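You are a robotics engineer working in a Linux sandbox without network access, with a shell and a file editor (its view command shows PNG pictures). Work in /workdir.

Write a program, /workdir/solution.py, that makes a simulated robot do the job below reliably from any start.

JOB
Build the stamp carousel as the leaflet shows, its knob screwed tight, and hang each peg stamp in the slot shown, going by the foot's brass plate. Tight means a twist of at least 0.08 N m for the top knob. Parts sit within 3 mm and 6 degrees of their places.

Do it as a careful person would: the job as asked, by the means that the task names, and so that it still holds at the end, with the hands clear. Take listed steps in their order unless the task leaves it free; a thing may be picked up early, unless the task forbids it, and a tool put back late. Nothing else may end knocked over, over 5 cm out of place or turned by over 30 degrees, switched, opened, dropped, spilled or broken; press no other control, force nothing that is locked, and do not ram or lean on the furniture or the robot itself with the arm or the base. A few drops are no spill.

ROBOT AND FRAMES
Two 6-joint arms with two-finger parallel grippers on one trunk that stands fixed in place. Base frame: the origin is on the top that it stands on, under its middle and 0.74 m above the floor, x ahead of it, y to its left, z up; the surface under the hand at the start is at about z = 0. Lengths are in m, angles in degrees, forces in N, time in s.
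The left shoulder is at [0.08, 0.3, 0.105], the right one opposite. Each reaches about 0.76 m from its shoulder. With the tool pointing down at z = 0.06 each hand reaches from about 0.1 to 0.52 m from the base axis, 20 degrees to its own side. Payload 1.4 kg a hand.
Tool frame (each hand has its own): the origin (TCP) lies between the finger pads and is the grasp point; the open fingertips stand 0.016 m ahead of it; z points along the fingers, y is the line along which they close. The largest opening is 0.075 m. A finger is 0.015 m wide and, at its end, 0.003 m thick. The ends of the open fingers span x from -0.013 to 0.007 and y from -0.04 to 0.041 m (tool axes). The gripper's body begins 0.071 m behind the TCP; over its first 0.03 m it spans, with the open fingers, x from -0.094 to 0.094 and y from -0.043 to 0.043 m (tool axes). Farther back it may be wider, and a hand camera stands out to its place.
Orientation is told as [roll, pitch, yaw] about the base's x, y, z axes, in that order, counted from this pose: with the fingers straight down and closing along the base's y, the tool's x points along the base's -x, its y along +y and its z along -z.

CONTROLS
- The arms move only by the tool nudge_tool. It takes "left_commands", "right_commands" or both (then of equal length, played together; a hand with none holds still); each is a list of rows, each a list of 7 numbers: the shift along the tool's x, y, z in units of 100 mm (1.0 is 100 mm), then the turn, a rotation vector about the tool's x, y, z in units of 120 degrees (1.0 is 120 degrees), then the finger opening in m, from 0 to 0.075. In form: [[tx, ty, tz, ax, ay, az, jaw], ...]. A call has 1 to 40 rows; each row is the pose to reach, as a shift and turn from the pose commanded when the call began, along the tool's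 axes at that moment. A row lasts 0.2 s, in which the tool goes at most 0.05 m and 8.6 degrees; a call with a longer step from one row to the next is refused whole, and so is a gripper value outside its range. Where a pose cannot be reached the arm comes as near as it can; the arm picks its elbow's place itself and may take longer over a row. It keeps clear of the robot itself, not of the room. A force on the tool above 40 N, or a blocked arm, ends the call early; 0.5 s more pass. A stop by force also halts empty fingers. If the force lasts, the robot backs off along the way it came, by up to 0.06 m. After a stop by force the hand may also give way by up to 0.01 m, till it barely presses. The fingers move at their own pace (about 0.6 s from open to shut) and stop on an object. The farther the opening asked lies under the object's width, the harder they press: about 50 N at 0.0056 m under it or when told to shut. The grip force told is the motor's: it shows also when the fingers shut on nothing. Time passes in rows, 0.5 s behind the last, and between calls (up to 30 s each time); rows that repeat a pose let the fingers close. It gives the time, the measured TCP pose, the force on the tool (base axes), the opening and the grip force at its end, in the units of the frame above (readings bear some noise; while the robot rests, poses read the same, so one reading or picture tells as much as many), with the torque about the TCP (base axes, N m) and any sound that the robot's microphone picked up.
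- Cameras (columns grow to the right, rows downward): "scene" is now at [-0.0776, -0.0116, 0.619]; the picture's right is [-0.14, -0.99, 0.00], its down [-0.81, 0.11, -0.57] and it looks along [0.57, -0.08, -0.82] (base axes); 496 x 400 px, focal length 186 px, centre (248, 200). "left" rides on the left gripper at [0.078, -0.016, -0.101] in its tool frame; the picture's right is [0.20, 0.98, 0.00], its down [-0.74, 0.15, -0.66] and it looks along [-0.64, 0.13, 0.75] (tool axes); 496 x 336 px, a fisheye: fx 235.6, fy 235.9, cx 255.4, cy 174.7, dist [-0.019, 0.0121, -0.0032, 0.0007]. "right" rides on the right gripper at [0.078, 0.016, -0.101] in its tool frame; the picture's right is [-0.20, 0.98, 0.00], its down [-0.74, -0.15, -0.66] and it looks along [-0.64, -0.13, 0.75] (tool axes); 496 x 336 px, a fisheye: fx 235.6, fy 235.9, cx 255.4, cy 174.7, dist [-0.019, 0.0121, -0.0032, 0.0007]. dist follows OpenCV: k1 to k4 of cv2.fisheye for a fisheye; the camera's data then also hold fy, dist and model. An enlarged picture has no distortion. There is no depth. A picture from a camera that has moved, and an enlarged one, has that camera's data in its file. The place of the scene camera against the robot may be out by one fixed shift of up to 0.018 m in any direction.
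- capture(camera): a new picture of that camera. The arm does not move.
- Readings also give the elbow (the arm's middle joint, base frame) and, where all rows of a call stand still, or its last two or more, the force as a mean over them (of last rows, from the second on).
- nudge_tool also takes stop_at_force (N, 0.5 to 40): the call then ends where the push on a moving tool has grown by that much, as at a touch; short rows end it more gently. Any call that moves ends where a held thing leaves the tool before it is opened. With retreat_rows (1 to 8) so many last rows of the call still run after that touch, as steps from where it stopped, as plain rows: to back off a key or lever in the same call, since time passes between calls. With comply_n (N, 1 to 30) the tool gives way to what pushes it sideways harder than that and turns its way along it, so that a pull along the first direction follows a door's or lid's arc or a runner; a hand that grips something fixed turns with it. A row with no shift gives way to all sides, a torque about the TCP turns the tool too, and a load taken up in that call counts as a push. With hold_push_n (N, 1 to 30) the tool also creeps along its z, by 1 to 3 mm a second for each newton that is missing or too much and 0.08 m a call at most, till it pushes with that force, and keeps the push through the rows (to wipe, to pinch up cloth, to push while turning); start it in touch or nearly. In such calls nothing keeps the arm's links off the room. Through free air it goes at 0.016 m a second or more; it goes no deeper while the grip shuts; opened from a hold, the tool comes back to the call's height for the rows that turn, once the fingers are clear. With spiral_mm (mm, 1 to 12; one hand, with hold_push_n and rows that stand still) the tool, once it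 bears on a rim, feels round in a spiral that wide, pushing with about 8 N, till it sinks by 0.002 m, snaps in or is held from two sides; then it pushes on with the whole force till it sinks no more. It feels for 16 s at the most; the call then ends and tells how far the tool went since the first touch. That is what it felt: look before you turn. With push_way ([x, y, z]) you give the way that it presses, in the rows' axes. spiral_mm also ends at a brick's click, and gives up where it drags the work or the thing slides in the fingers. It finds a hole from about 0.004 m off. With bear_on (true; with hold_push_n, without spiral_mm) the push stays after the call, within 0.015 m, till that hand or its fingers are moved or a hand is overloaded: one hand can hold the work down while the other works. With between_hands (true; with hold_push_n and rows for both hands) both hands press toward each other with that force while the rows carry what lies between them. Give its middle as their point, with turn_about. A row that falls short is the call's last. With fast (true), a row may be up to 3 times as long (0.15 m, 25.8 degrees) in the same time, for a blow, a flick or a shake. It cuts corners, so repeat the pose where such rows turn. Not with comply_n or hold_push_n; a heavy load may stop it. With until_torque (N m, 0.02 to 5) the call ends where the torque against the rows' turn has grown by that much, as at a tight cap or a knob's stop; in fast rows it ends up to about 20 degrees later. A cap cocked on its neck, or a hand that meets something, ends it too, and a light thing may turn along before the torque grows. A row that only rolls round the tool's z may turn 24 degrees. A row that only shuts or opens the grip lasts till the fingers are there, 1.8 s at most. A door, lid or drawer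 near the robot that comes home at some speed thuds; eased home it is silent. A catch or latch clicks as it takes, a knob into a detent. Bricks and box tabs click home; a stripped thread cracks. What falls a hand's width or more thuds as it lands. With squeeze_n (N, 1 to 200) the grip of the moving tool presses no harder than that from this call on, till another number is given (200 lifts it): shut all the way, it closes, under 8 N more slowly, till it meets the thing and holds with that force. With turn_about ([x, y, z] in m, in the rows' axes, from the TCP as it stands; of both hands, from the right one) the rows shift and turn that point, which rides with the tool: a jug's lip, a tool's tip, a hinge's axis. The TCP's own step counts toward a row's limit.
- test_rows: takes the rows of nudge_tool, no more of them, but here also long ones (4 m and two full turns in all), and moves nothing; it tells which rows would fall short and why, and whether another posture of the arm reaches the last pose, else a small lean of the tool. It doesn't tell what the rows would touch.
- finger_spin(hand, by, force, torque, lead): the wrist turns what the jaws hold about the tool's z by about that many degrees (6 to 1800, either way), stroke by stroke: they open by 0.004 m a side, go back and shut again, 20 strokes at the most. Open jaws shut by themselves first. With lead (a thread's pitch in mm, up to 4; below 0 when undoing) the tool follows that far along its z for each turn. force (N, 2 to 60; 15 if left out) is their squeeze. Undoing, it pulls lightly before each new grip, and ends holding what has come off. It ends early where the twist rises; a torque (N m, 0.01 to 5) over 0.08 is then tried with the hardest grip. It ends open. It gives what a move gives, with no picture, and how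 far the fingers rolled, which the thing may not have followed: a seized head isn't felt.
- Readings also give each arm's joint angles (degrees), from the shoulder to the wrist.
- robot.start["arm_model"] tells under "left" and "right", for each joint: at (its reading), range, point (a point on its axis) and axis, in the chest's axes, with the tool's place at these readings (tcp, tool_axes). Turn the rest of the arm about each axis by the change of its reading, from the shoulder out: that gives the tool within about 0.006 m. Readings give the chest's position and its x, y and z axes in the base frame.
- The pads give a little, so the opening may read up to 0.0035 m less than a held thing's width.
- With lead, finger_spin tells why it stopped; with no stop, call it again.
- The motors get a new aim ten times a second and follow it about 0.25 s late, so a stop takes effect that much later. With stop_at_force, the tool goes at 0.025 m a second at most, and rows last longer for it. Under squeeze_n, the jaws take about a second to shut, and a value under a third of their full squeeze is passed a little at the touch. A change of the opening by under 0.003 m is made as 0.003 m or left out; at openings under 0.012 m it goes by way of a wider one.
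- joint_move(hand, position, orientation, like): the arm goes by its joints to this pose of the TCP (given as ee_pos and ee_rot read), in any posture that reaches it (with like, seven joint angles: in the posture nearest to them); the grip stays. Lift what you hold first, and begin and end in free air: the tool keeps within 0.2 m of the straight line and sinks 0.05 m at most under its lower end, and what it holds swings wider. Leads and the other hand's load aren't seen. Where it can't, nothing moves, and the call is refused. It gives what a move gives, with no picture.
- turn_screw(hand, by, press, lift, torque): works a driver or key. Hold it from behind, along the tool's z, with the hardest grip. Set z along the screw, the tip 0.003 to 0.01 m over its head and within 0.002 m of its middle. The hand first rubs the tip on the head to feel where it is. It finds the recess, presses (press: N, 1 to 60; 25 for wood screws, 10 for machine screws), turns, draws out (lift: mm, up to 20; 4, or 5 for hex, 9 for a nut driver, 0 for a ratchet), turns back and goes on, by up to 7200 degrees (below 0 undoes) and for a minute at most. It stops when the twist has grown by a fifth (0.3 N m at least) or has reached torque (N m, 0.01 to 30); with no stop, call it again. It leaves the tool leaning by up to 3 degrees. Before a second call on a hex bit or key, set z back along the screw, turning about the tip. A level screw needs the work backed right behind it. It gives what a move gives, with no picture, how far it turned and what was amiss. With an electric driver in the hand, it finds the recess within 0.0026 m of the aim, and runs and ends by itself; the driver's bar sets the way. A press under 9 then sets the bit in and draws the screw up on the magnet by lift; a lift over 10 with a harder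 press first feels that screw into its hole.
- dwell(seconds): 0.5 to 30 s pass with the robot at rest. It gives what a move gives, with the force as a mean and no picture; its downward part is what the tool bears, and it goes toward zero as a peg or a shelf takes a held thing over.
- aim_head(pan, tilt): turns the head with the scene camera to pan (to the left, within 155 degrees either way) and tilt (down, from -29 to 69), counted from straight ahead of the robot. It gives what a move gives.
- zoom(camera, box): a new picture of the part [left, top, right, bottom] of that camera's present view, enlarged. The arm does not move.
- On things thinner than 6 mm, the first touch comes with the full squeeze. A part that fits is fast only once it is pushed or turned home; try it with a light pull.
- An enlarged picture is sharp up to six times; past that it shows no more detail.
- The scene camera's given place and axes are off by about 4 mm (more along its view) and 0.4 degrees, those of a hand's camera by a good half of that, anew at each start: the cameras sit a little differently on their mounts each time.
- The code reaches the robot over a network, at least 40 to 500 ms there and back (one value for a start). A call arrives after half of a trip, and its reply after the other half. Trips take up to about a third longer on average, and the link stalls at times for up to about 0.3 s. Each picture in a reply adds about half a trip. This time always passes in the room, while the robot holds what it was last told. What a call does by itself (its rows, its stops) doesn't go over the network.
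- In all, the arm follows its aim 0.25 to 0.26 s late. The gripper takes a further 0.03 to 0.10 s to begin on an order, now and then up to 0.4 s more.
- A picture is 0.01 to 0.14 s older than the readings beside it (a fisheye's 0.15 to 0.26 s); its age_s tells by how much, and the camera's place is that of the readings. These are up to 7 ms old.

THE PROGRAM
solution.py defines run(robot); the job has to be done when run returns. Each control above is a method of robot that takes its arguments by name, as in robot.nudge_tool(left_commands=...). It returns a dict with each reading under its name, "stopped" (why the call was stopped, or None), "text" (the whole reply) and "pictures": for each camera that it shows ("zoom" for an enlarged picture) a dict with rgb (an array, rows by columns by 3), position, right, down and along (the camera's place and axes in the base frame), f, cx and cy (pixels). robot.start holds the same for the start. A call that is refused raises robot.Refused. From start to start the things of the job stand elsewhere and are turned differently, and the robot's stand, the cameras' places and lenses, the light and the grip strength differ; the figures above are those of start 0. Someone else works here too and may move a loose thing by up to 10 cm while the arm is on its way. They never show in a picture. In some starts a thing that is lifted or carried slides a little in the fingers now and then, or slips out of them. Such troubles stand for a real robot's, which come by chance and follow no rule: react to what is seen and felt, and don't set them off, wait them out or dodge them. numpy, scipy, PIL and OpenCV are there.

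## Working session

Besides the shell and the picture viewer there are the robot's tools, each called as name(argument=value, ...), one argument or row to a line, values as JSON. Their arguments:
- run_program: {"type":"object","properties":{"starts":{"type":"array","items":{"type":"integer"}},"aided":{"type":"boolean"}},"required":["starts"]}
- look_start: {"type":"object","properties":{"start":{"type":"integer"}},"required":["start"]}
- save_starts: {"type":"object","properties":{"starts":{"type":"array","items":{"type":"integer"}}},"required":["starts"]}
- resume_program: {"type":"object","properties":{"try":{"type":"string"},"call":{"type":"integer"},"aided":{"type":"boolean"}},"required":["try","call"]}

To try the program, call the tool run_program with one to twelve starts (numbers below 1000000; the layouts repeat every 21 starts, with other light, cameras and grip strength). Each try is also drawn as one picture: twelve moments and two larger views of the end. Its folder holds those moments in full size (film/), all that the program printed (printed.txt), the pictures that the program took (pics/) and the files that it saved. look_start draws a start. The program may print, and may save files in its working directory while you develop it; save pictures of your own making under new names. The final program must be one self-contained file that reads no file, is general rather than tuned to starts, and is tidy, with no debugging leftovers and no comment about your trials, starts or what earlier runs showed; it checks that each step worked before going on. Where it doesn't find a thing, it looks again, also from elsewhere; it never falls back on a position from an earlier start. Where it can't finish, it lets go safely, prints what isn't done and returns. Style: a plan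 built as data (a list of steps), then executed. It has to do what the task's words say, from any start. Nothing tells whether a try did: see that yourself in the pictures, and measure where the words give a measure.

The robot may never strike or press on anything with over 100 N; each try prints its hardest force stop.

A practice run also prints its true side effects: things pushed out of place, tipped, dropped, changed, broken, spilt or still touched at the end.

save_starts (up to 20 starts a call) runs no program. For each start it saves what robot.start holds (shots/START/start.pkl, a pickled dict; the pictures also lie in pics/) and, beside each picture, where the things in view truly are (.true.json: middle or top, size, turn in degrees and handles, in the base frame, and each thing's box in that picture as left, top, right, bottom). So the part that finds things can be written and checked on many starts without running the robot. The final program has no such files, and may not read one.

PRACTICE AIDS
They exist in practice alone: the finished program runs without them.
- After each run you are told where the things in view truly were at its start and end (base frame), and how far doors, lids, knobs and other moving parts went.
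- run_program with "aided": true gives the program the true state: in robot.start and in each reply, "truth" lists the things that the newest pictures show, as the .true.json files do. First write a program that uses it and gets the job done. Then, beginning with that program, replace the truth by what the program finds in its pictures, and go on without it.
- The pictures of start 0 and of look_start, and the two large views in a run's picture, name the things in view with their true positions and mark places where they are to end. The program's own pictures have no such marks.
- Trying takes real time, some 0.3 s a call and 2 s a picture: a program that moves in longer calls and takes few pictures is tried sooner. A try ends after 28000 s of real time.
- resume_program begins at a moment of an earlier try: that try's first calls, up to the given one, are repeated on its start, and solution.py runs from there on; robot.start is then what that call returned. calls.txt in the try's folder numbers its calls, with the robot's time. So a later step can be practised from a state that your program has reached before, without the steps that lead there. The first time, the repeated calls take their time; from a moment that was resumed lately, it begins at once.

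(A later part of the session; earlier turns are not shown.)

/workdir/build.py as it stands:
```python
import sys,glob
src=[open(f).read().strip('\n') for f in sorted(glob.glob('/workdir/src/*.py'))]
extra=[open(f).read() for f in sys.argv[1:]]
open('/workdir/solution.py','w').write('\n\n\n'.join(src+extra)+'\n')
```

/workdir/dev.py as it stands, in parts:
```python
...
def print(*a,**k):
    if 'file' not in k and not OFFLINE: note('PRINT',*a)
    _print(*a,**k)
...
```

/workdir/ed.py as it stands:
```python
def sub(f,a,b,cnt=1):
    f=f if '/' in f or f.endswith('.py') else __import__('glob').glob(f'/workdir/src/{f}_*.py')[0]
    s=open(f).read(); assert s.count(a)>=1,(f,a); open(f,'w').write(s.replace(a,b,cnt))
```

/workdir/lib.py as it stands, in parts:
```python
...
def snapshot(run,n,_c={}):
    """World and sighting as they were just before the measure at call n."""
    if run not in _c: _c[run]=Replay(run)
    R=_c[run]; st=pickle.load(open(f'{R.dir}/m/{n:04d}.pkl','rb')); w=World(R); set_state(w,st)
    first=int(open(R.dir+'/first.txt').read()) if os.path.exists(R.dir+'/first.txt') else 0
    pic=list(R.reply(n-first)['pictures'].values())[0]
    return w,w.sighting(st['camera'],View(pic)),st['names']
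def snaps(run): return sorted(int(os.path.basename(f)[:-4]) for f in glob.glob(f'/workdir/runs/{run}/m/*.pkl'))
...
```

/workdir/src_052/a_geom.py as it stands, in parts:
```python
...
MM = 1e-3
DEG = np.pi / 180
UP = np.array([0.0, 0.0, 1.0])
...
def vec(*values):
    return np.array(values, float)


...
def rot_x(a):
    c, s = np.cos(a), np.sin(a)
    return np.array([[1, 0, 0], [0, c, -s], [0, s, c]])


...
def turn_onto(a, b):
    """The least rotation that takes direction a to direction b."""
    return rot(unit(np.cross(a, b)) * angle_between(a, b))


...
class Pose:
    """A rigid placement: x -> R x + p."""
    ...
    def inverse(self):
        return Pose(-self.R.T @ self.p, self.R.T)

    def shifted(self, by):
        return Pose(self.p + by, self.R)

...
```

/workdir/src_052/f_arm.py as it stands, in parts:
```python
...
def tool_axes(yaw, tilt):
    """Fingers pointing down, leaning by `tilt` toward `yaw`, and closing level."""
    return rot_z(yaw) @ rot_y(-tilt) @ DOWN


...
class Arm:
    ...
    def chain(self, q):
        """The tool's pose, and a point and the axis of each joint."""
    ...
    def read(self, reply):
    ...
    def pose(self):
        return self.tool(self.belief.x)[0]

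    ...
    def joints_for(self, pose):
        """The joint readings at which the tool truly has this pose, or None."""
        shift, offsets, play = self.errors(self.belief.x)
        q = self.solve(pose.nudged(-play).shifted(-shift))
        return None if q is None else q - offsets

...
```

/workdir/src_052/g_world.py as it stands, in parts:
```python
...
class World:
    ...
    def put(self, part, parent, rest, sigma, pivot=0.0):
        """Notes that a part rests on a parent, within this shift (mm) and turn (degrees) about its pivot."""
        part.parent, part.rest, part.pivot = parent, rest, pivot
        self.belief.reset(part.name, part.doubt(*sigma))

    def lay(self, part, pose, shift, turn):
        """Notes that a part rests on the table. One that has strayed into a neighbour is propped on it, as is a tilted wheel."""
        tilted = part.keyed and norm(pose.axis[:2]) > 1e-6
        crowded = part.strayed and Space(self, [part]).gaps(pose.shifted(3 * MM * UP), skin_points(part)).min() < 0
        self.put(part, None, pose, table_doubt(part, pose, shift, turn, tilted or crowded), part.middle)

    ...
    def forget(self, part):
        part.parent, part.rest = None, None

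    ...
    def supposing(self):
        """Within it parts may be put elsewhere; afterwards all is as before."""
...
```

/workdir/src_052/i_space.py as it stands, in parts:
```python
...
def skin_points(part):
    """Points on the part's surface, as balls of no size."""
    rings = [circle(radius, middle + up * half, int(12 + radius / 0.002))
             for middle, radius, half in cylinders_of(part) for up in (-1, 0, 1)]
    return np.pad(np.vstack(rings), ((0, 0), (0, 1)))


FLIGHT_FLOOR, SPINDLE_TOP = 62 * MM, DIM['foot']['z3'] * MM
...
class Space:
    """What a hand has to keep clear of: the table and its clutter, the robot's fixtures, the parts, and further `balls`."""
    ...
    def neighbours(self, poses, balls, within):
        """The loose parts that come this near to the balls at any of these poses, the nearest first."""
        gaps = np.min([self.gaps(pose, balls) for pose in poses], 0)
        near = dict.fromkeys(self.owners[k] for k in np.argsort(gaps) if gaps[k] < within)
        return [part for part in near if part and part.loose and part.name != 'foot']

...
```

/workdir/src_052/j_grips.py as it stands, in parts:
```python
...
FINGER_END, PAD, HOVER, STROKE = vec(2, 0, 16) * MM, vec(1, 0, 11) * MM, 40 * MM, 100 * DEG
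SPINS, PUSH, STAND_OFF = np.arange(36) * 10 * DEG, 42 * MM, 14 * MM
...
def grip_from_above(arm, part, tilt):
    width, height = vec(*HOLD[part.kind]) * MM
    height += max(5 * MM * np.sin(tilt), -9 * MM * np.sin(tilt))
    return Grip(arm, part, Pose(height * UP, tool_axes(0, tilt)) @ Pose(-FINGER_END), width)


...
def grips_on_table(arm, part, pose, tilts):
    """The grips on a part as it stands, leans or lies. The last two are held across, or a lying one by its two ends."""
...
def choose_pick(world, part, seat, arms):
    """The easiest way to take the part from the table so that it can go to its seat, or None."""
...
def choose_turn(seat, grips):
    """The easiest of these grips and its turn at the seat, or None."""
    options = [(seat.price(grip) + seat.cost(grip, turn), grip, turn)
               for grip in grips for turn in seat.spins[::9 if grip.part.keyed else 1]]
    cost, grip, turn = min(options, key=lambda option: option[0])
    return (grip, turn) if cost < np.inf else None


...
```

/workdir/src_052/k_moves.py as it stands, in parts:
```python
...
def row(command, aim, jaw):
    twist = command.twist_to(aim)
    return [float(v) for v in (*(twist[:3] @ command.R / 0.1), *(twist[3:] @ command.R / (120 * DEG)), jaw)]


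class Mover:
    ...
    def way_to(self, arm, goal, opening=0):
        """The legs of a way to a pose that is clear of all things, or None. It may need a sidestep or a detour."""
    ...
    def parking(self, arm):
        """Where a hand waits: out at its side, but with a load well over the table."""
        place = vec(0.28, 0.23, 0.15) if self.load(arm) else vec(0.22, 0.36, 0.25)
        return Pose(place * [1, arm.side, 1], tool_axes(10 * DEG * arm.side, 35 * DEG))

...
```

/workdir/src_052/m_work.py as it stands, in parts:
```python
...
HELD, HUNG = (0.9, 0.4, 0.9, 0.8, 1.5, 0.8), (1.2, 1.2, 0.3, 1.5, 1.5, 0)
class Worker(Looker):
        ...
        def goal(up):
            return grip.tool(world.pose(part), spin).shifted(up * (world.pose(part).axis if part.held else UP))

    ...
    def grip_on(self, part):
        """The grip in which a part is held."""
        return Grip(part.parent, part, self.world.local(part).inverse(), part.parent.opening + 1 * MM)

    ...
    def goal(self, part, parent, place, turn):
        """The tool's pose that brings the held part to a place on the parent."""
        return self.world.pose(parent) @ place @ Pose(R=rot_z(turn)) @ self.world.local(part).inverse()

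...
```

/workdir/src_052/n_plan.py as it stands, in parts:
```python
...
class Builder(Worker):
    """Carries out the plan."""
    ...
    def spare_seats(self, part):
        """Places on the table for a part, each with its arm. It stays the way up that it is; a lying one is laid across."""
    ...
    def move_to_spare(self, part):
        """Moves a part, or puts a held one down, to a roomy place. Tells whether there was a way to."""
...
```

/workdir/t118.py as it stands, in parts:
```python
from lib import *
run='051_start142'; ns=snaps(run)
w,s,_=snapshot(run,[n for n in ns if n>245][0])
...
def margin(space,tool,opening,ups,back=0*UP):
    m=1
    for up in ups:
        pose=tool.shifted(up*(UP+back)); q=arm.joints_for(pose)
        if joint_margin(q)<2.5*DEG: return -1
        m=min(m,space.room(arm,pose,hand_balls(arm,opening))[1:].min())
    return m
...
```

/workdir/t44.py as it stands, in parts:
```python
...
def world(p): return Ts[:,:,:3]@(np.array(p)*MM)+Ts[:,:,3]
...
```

View /workdir/o.png

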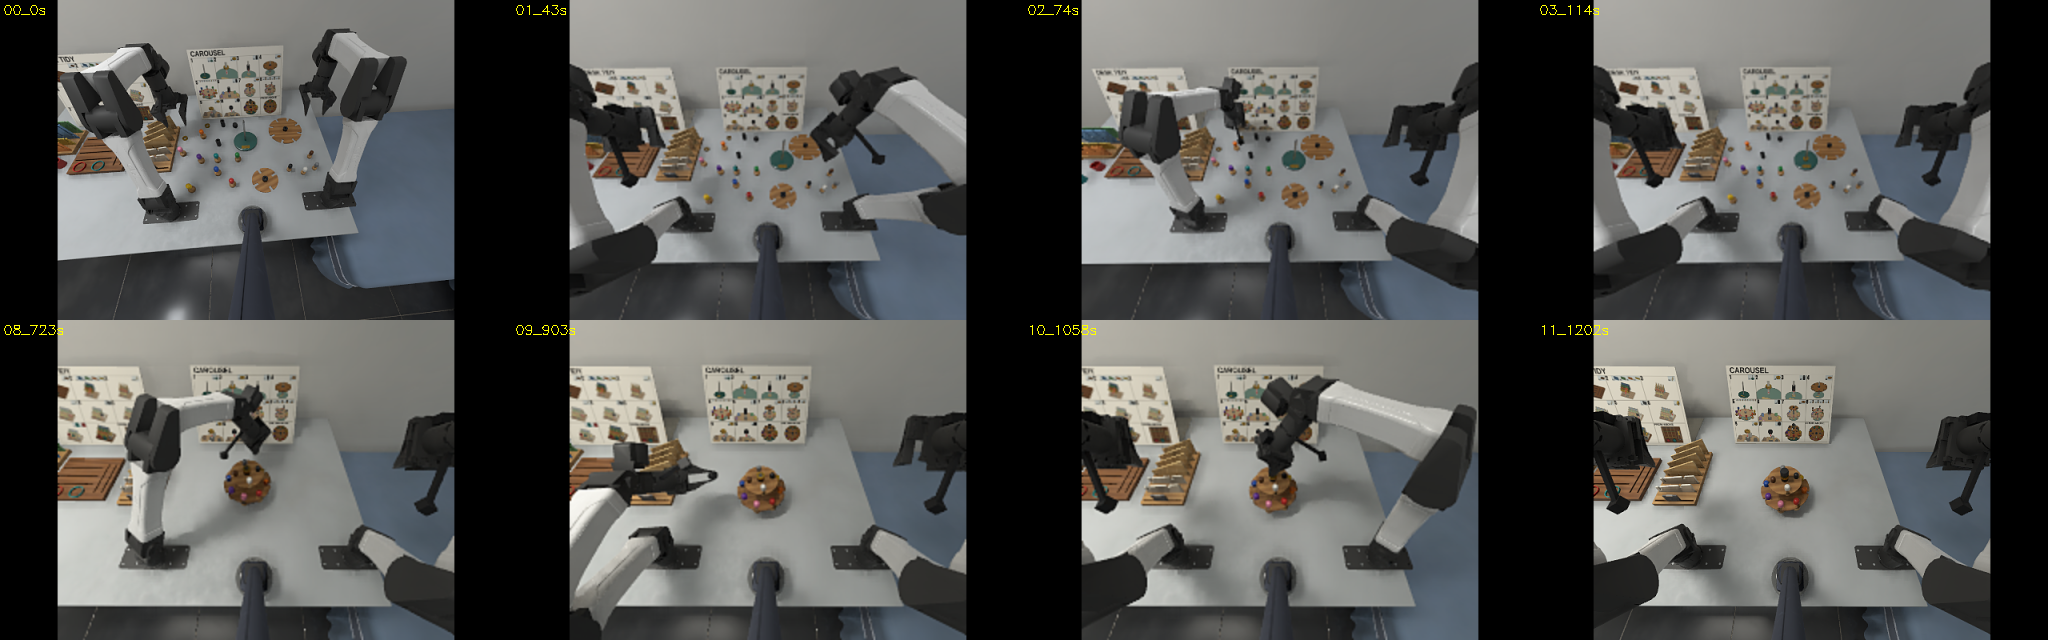

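```bash
cd /workdir && cat > t119.py <<'EOF'
exec(open('t118.py').read().split("print('present")[0])
for x,y in [(135,293),(128,300),(125,285),(120,270),(135,315),(115,255)]:
    w.lay(part,Pose(vec(x,y,0)*MM),1,1); space=Space(w,[part]); pose=w.pose(part); row=[]
    for lean in (-28,-22,-16,16,22,28):
        best=(-1,)
        for tilt in (14,6,-4,-14,-24,-34):
            grip=grip_from_above(arm,part,tilt*DEG)
            for spin in SPINS:
                tool=grip.tool(pose,spin)@Pose(PAD,rot_x(lean*DEG))@Pose(-PAD)
                best=max(best,(margin(space,tool,grip.wide,(0,0.02,0.04)),tilt,round(spin/DEG)))
        row.append('%d: %3.0f %s'%(lean,best[0]*1e3,best[1:]))
    print(x,y,' | '.join(row))
EOF
timeout 570 python3 t119.py; sed -n 1,200p dev.py; cat exp22.py
```

```text
135 293 -28:  13 (-14, 0) | -22:  10 (-14, 10) | -16:   5 (-4, 10) | 16:  -0 (-24, 310) | 22:   1 (-24, 320) | 28:   2 (-14, 330)
128 300 -28:   7 (-14, 0) | -22:   4 (-14, 10) | -16:   0 (-4, 10) | 16:  -7 (-24, 320) | 22:  -5 (-24, 330) | 28:  -6 (-4, 350)
125 285 -28:   7 (-14, 350) | -22:   5 (-24, 0) | -16:   3 (-14, 0) | 16:  -7 (-14, 310) | 22:  -5 (-14, 320) | 28:  -4 (-14, 320)
120 270 -28:   6 (-14, 350) | -22:   6 (-14, 340) | -16:   4 (-24, 350) | 16:  -3 (-24, 290) | 22:  -2 (-24, 300) | 28:  -1 (-14, 310)
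135 315 -28:   7 (-4, 10) | -22:   1 (-4, 20) | -16:   2 (-4, 20) | 16:  -1 (-24, 330) | 22:  -3 (-14, 330) | 28:  -3 (-4, 0)
115 255 -28:   3 (-4, 350) | -22:   4 (-14, 350) | -16:   4 (-14, 350) | 16:  -6 (-4, 290) | 22:  -6 (-4, 300) | 28:  -6 (-14, 300)

# ======== dev helpers
import pickle, time, os, traceback
class Logged:
    def __init__(s, robot):
        s.robot=robot; s.start=robot.start; s.Refused=robot.Refused; s.log=[]; s.n=0
    def __getattr__(s, name):
        f=getattr(s.robot,name)
        def g(**kw):
            t=time.time(); s.n+=1
            r=f(**kw)
            k={a:b for a,b in r.items() if a not in('pictures',)}
            k['pictures']={c:{a:b for a,b in p.items() if a!='rgb'} for c,p in r.get('pictures',{}).items()}
            s.log.append((name,kw,k,time.time()-t))
            return r
        return g
    def save(s): pickle.dump(s.log,open('log.pkl','wb'))
OFFLINE=os.path.basename(os.getcwd())=='workdir'; SNAP=True
_LOG=open('/dev/null' if OFFLINE else 'dev.txt','w')
def note(*a): print(*a,file=_LOG,flush=True)
np.set_printoptions(precision=1,suppress=True,linewidth=200)
_U=np.repeat([1e3,57.3],3)
def _overlay(w,s):
    view=s.view; im=(255*(view.rgb[:,:,::-1]/255.)**0.7).astype('u1'); x=w.belief.x
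    for o in outlines(view,w.camera(s.camera,view,x)[0],{k:b[:2] for k,b in w.bodies(s.camera,x).items()}):
        if o.piece.material=='robot' or o.piece.kind=='rim': continue
        for p in o.uv[o.free]: cv2.circle(im,tuple(np.round(p*8).astype(int)),5,(0,255,0),-1,cv2.LINE_AA,3)
    return im
_measure=World.measure; _fit=World.fit
def _ff(w,*a,**k):
    r=_fit(w,*a,**k)
    if getattr(w,'_grab',False): w.tallies=r[2]; w._grab=False
    return r
World.fit=_ff
def _m(w,s,*a,**k):
    w._grab=True
    if k.get('aligned') or OFFLINE: return _measure(w,s,*a,**k)
    os.makedirs('m',exist_ok=True); n=w.robot.n
    if SNAP: st=state_of(w); st['P']=st['P']; st['camera']=s.camera; st['names']=a[0] if a else None; pickle.dump(st,open(f'm/{n:04d}.pkl','wb'))
    before=w.frames(w.belief.x); v=_measure(w,s,*a,**k); after=w.frames(w.belief.x)
    cv2.imwrite(f'm/{n:04d}.jpg',_overlay(w,s))
    t=f'{n} see {s.camera} {"zoom" if s.view.dist is None else "full"} n={sum(x.found for x in w.tallies.values()):.0f} low='+','.join(f'{k}:{x.share:.2f}/{x.count:.0f}'+'!'*(v.get(k)==False) for k,x in w.tallies.items() if x.share<0.65 and x.count>6)
    for a in w.arms.values():
        if a.name==s.camera: t+=f' dtool={before[a][0].twist_to(after[a][0])*_U}'
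    for p in w.parts.values():
        if p.known and isinstance(p.parent,Arm) and w.foot.known:
            L=w.local(p); F=w.pose(w.foot).inverse()@w.pose(p); sp=w.tallies.get(p.name,Tally()); sp=sp.share,sp.count
            t+=f' held {p.name} {sp[0]:.2f}/{sp[1]:.0f} off={w.belief.x[w.belief.at[p.name]]*_U} onfoot={F.p*1e3} lean={F.axis[:2]*57.3}'+(f' yaw={azimuth(F.R[:,0])/DEG:.1f}' if p.keyed else '')
    note(t); return v
World.measure=_m
_play=Mover.play
def _r(m,arm,aims,**k):
    def log(stopped):
        r=[e for e in m.world.robot.log[-2:] if e[0]=='nudge_tool'][-1][2]
        note(f"{m.world.robot.n} move {arm.name} {len(aims)} t={r['clock']} at={arm.pose.p*1e3} miss={arm.reading.twist_to(aims[-1])*_U} w={arm.opening*1e3:.1f} F={r[arm.name+'_wrist_force']} T={r[arm.name+'_torque']}",r['stopped'] or '',r.get('sound') or r.get('sounds') or [l for l in r['text'].split('\n') if 'sound' in l or 'hear' in l] or '')
    try: r=_play(m,arm,aims,**k)
    except Trouble: log(None); raise
    log(r); return r
Mover.play=_r
_print=print
def print(*a,**k):
    if 'file' not in k and not OFFLINE: note('PRINT',*a)
    _print(*a,**k)
_take=Worker.take
def _t(k,part,pick):
    note('=====',part.name,pick.grip.arm.name,'tilt %.0f spin %.0f cost %.1f/%.1f'%(pick.grip.tilt/DEG*np.sign(pick.grip.on_part.axis[0]),pick.spin/DEG,pick.cost,pick.crowding),'at',k.world.pose(part).p*1e3,'out',pick.way_out*1e3); return _take(k,part,pick)
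Worker.take=_t
_find=Finder.find
_tried=Finder.tried
def _b(f,part,pose,**k):
    r=_tried(f,part,pose,**k); f.__dict__.setdefault('scores',{}); f.scores[part.name]=max(f.scores.get(part.name,0),r[0]); return r
def _f(f,parts,least):
    parts=list(parts); f.scores={}; r=_find(f,parts,least); w=f.world
    note('find',f.sighting.camera,'zoom'*(f.sighting.view.dist is None),' '.join(f"{p.name}:{f.scores.get(p.name,0):.2f}"+(f'@{w.pose(p).p*1e3}{w.pose(p).axis}' if p.known and p.last_place is not None else '') for p in parts)); return r
Finder.find=_f; Finder.tried=_b
_do=Builder.persist
def _d(k,name,action,*args):
    t=time.time(); c=time.process_time(); n=k.world.robot.n; _do(k,name,action,*args); w=k.world
    job=args[0] if args and isinstance(args[0],Job) else None
    use='calls %d real %.0f cpu %.0f'%(w.robot.n-n,time.time()-t,time.process_time()-c)
    if job and job.done:
        L=w.local(job.part); home=job.seat(w,job.part).home; v=Pose(job.part.pivot*UP); d=(home@v).inverse()@L@v
        W=w.parts['swheel' if w.parts['swheel'].mounted else 'lwheel']
        note('DONE',job.name,'off',d.p*1e3,rotvec(d.R)/DEG,'wheel',rotvec(w.local(W).R)/DEG if W.mounted else '',use)
    else: note('FAILED' if job else 'END',name,use)
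    checkpoint(k,name)
Builder.persist=_d
_glide=Mover.glide
PLAN=make_plan()
def _pp(p): return p.p,p.R
def state_of(w,worker=None):
    return dict(x=w.belief.x.copy(),P=w.belief.P.astype('f8' if worker else 'f4'),white=w.white,fence=w.fence,clutter=w.clutter,n=w.robot.n,
        views={k:dict(v.__dict__,rgb=None,stated=(v.stated.p,v.stated.R)) for k,v in w.full_view.items()},
        parts={k:(p.parent.name if p.parent else None,(p.rest.p,p.rest.R) if p.rest is not None else None) for k,p in w.parts.items()},
        extra={k:{a:b for a,b in p.__dict__.items() if isinstance(b,(bool,int,float,str)) or a=='last_place'} for k,p in w.parts.items()},
        readings={k:(a.reading.p,a.reading.R,a.joints,a.opening) for k,a in w.arms.items()},
        commands={k:(_pp(a.command),a.droop.copy(),[_pp(p) for p in a.way_back]) for k,a in w.arms.items()},
        jobs={j.name:j.part.name for s in PLAN for j in s if j.part},done={j.name:j.done for s in PLAN for j in s},
        arms={k:(a.lag,a.base_angle,a.mount.p,a.mount.R,a.jaw) for k,a in w.arms.items()})
def set_state(w,st,wk=None):
    w.belief.x,w.belief.P,w.white,w.fence=st['x'].copy(),st['P'].astype(float),st['white'],st['fence']
    w.clutter=st.get('clutter',[])
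    for k,d in st['views'].items(): v=View.__new__(View); v.__dict__=dict(d,stated=Pose(*d['stated'])); w.full_view[k]=v
    for k,(par,rest) in st['parts'].items():
        p=w.parts[k]; p.parent=w.arms.get(par) or w.parts.get(par); p.rest=rest and Pose(*rest); p.__dict__.update(st.get('extra',{}).get(k,{}))
    for k,(lag,b,p,R,j) in st['arms'].items():
        a=w.arms[k]; a.lag,a.base_angle,a.mount,a.jaw=lag,b,Pose(p,R),j
        if 'readings' in st: r=st['readings'][k]; a.reading,a.joints,a.opening=Pose(r[0],r[1]),r[2],r[3]
        a.mishaps=[]; a.held_width=a.opening
        if 'commands' in st: c=st['commands'][k]; a.command,a.droop,a.way_back=Pose(*c[0]),c[1].copy(),[Pose(*p) for p in c[2]]
    for s in PLAN:
        for j in s: j.part=w.parts.get(st.get('jobs',{}).get(j.name)); j.done=st.get('done',{}).get(j.name,bool(j.part and j.part.mounted)); j.looks=0
def checkpoint(worker,label):
    w=worker.world; w.call('dwell',seconds=0.5)
    pickle.dump(state_of(w,worker),open(f'ck{w.robot.n}.pkl','wb')); note('CHECKPOINT',w.robot.n,label); w.robot.save()
def restore(robot,run,n):
    f=f'/workdir/runs/{run}/ck{n}.pkl'; st=pickle.load(open(f if os.path.exists(f) else f'/workdir/runs/{run}/m/{n:04d}.pkl','rb')); first=robot.start
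    robot.start=pickle.load(open(f'/workdir/runs/{run}/start.pkl','rb')); pickle.dump(robot.start,open('start.pkl','wb'))
    open('first.txt','w').write(str(n)); w=World(robot); robot.n=n; wk=Builder(w); set_state(w,st,wk)
    return wk
def begin(robot):
    pickle.dump(dict(robot.start),open('start.pkl','wb')); return Builder(World(robot))
START=int(os.getcwd().split('start')[-1]) if 'start' in os.path.basename(os.getcwd()) else -1
def tb(): return 'CRASH '+'\n'.join(l[:150] for l in traceback.format_exc().split('\n') if not set(l.strip())<=set('~^'))
def run(robot):
    robot=Logged(robot)
    try: begin(robot).build(PLAN)
    except Exception: note(tb()); _print('CRASH')
    finally: robot.save()
def go_on(k):
    jobs=[j for s in PLAN for j in s]
    for step in PLAN+[jobs]:
        if not all(j.done for j in step) or step is jobs:
            if not k.complete(step): break
    k.persist('clearing the hands',k.wind_up); print([j.name for j in jobs if not j.done])
_rank=Finder.ranking
def _rk(f,part,earlier=()):
    r=_rank(f,part,earlier)
    if part.strayed and r: note('  rank',part.name,' '.join(f'{s:.2f}@{p(part.middle*UP)*1e3}{p.axis}' for s,p in r[:3]))
    return r
Finder.ranking=_rk
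RAD,ANG=72,200
def run(robot):
    robot=Logged(robot)
    try:
        k=restore(robot,'045_start114',323); w=k.world; job=PLAN[5][0]; part=w.parts['swheel']
        k.fetch(job,part); a=part.parent; w.bound_for={part:job.seat(w,part)}; job.part=part
        _,turn=k.grip_for(part,job.seat(w,part)); g=k.goal(part,w.foot,Pose(0.165*UP),turn).shifted(RAD*MM*level(ANG*DEG))
        try:
            k.travel(a,g)
            w.lose(part); k.set_jaw(a,0.045); w.call('dwell',seconds=1.5); a.way_back=[a.pose.shifted(HOVER*UP)]
        except Trouble as t: note('natural',t)
        k.persist('recover',k.recover); k.complete(PLAN[5]); k.persist('clearing the hands',k.wind_up); print(job.done)
    except Exception: note(tb()); _print('CRASH')
    finally: robot.save()
```

```bash
cd /workdir && cat > p53.py <<'EOF'
from ed import sub
sub('j','''def grip_from_above(arm, part, tilt):
''','''def grip_from_above(arm, part, tilt, lean=0.0):
    """With a sideways `lean`, the part tips over that far as the fingers shut on it."""
''')
sub('j',"Pose(height * UP, tool_axes(0, tilt)) @ Pose(-FINGER_END), width)","Pose(height * UP, tool_axes(0, tilt) @ rot_x(lean)) @ Pose(-FINGER_END), width)")
sub('j',"def grips_on_table(arm, part, pose, tilts):","def grips_on_table(arm, part, pose, tilts, leans):")
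sub('j',"[grip_from_above(arm, part, tilt * DEG) for tilt in tilts]\n        return","[grip_from_above(arm, part, tilt * DEG, lean * DEG) for tilt in tilts for lean in leans]\n        return")
sub('j',"def choose_pick(world, part, seat, arms):","def choose_pick(world, part, seat, arms, leans=(0,)):")
sub('j',"grips_on_table(arm, part, pose, seat.tilts):","grips_on_table(arm, part, pose, seat.tilts, leans):")
sub('n',"def move_to_spare(self, part):","def move_to_spare(self, part, leans=(0,)):")
sub('n',"pick = choose_pick(self.world, part, seat, [arm])","pick = choose_pick(self.world, part, seat, [arm], leans)")
sub('n','''        """Gets a part out of the way. Where the fingers find no room round it, the carousel or a neighbour makes way."""
''','''        """Gets a part out of the way. Where the fingers find no room round it, the carousel or a neighbour makes way.

        A stamp that stands close by an arm's column is taken with the hand leaning sideways.
        """
''')
sub('n','''                for neighbour in Space(self.world, [part]).neighbours([self.world.pose(part)], skin_points(part), 0.03):
                    if self.move_to_spare(neighbour):
                        break
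''','''                neighbours = Space(self.world, [part]).neighbours([self.world.pose(part)], skin_points(part), 0.03)
                if not any(map(self.move_to_spare, neighbours)) and part.kind.endswith('stamp'):
                    self.move_to_spare(part, leans=(26, -26))
''')
EOF
python3 p53.py && cat > t120.py <<'EOF'
from lib import *
run='051_start142'; ns=snaps(run)
w,s,_=snapshot(run,[n for n in ns if n>245][0]); k=Builder(w)
for p in w.parts.values():
    if p.loose and p.name!='foot' and p.kind in('lstamp','sstamp'): w.forget(p)
for a in k.arms:
    q=a.joints_for(k.parking(a)); a.joints=q; a.reading=a.chain(q)[0]
for nm,x,y in [('yellow',135,293),('yellow',128,300),('yellow',122,272),('yellow',135,318),('white',135,-293),('white',125,-280),('white',130,-320)]:
    part=w.parts[nm]; w.lay(part,Pose(vec(x,y,0)*MM),1,1); t=time.process_time()
    for arm,seat in k.spare_seats(part):
        p0=choose_pick(w,part,seat,[arm]); p=choose_pick(w,part,seat,[arm],(26,-26))
        if p:
            g=p.grip; tool=g.tool(w.pose(part),p.spin); way=k.way_to(arm,tool.shifted(g.hover*UP),g.wide)
            print(nm,x,y,'level',p0 and round(p0.cost),arm.name,'cost %.0f'%p.cost,'axis',tool.axis,'spin %.0f'%(p.spin/DEG),'way',way and len(way),'to',seat.home.p*1e3,'%.0f s'%(time.process_time()-t),end=' ')
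            with w.supposing():
                j=arm.joints; arm.joints=arm.joints_for(tool)
                held=arm.pose.inverse()@w.pose(part)@Pose(g.pivot*UP)
                c=Pose(held.p*[1,0,1],turn_onto(held.axis,held.axis*[1,0,1])@held.R); w.put(part,arm,c@Pose(-g.pivot*UP),HELD,g.pivot)
                arm.joints=arm.joints_for(tool.shifted(HOVER*UP)); o=arm.opening; arm.opening=g.width-1e-3
                ch=choose_turn(seat,[k.grip_on(part)]); back=ch and k.way_to(arm,k.goal(part,None,seat.home.shifted(FLIGHT_FLOOR*UP),ch[1]))
                print('turn',ch and round(ch[1]/DEG),'back',back and len(back)); arm.joints=j; arm.opening=o
            break
    else: print(nm,x,y,'none')
    w.forget(part)
EOF
timeout 570 python3 t120.py
```

```text
yellow 135 293 level None left cost 11 axis [-0.22  0.44 -0.87] spin 0 way 1 to [410. 220.   0.] 0 s turn 200 back 2
yellow 128 300 none
yellow 122 272 level None left cost 13 axis [-0.05  0.49 -0.87] spin 340 way 1 to [410. 220.   0.] 0 s turn 220 back 2
yellow 135 318 level None left cost 33 axis [-0.06  0.44 -0.89] spin 20 way 1 to [410. 220.   0.] 0 s turn 260 back 2
white 135 -293 level 46 right cost 8 axis [-0.37 -0.44 -0.82] spin 0 way 1 to [ 300. -280.    0.] 1 s turn 340 back 2
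white 125 -280 none
white 130 -320 level 180 right cost 11 axis [-0.35 -0.34 -0.87] spin 340 way 2 to [ 300. -280.    0.] 0 s turn 320 back 2
```

```bash
cd /workdir && cp -r src src_053 && python3 build.py dev.py && df -h . | tail -1
```

```text
/dev/vda        252G   17G   65G  21% /
```

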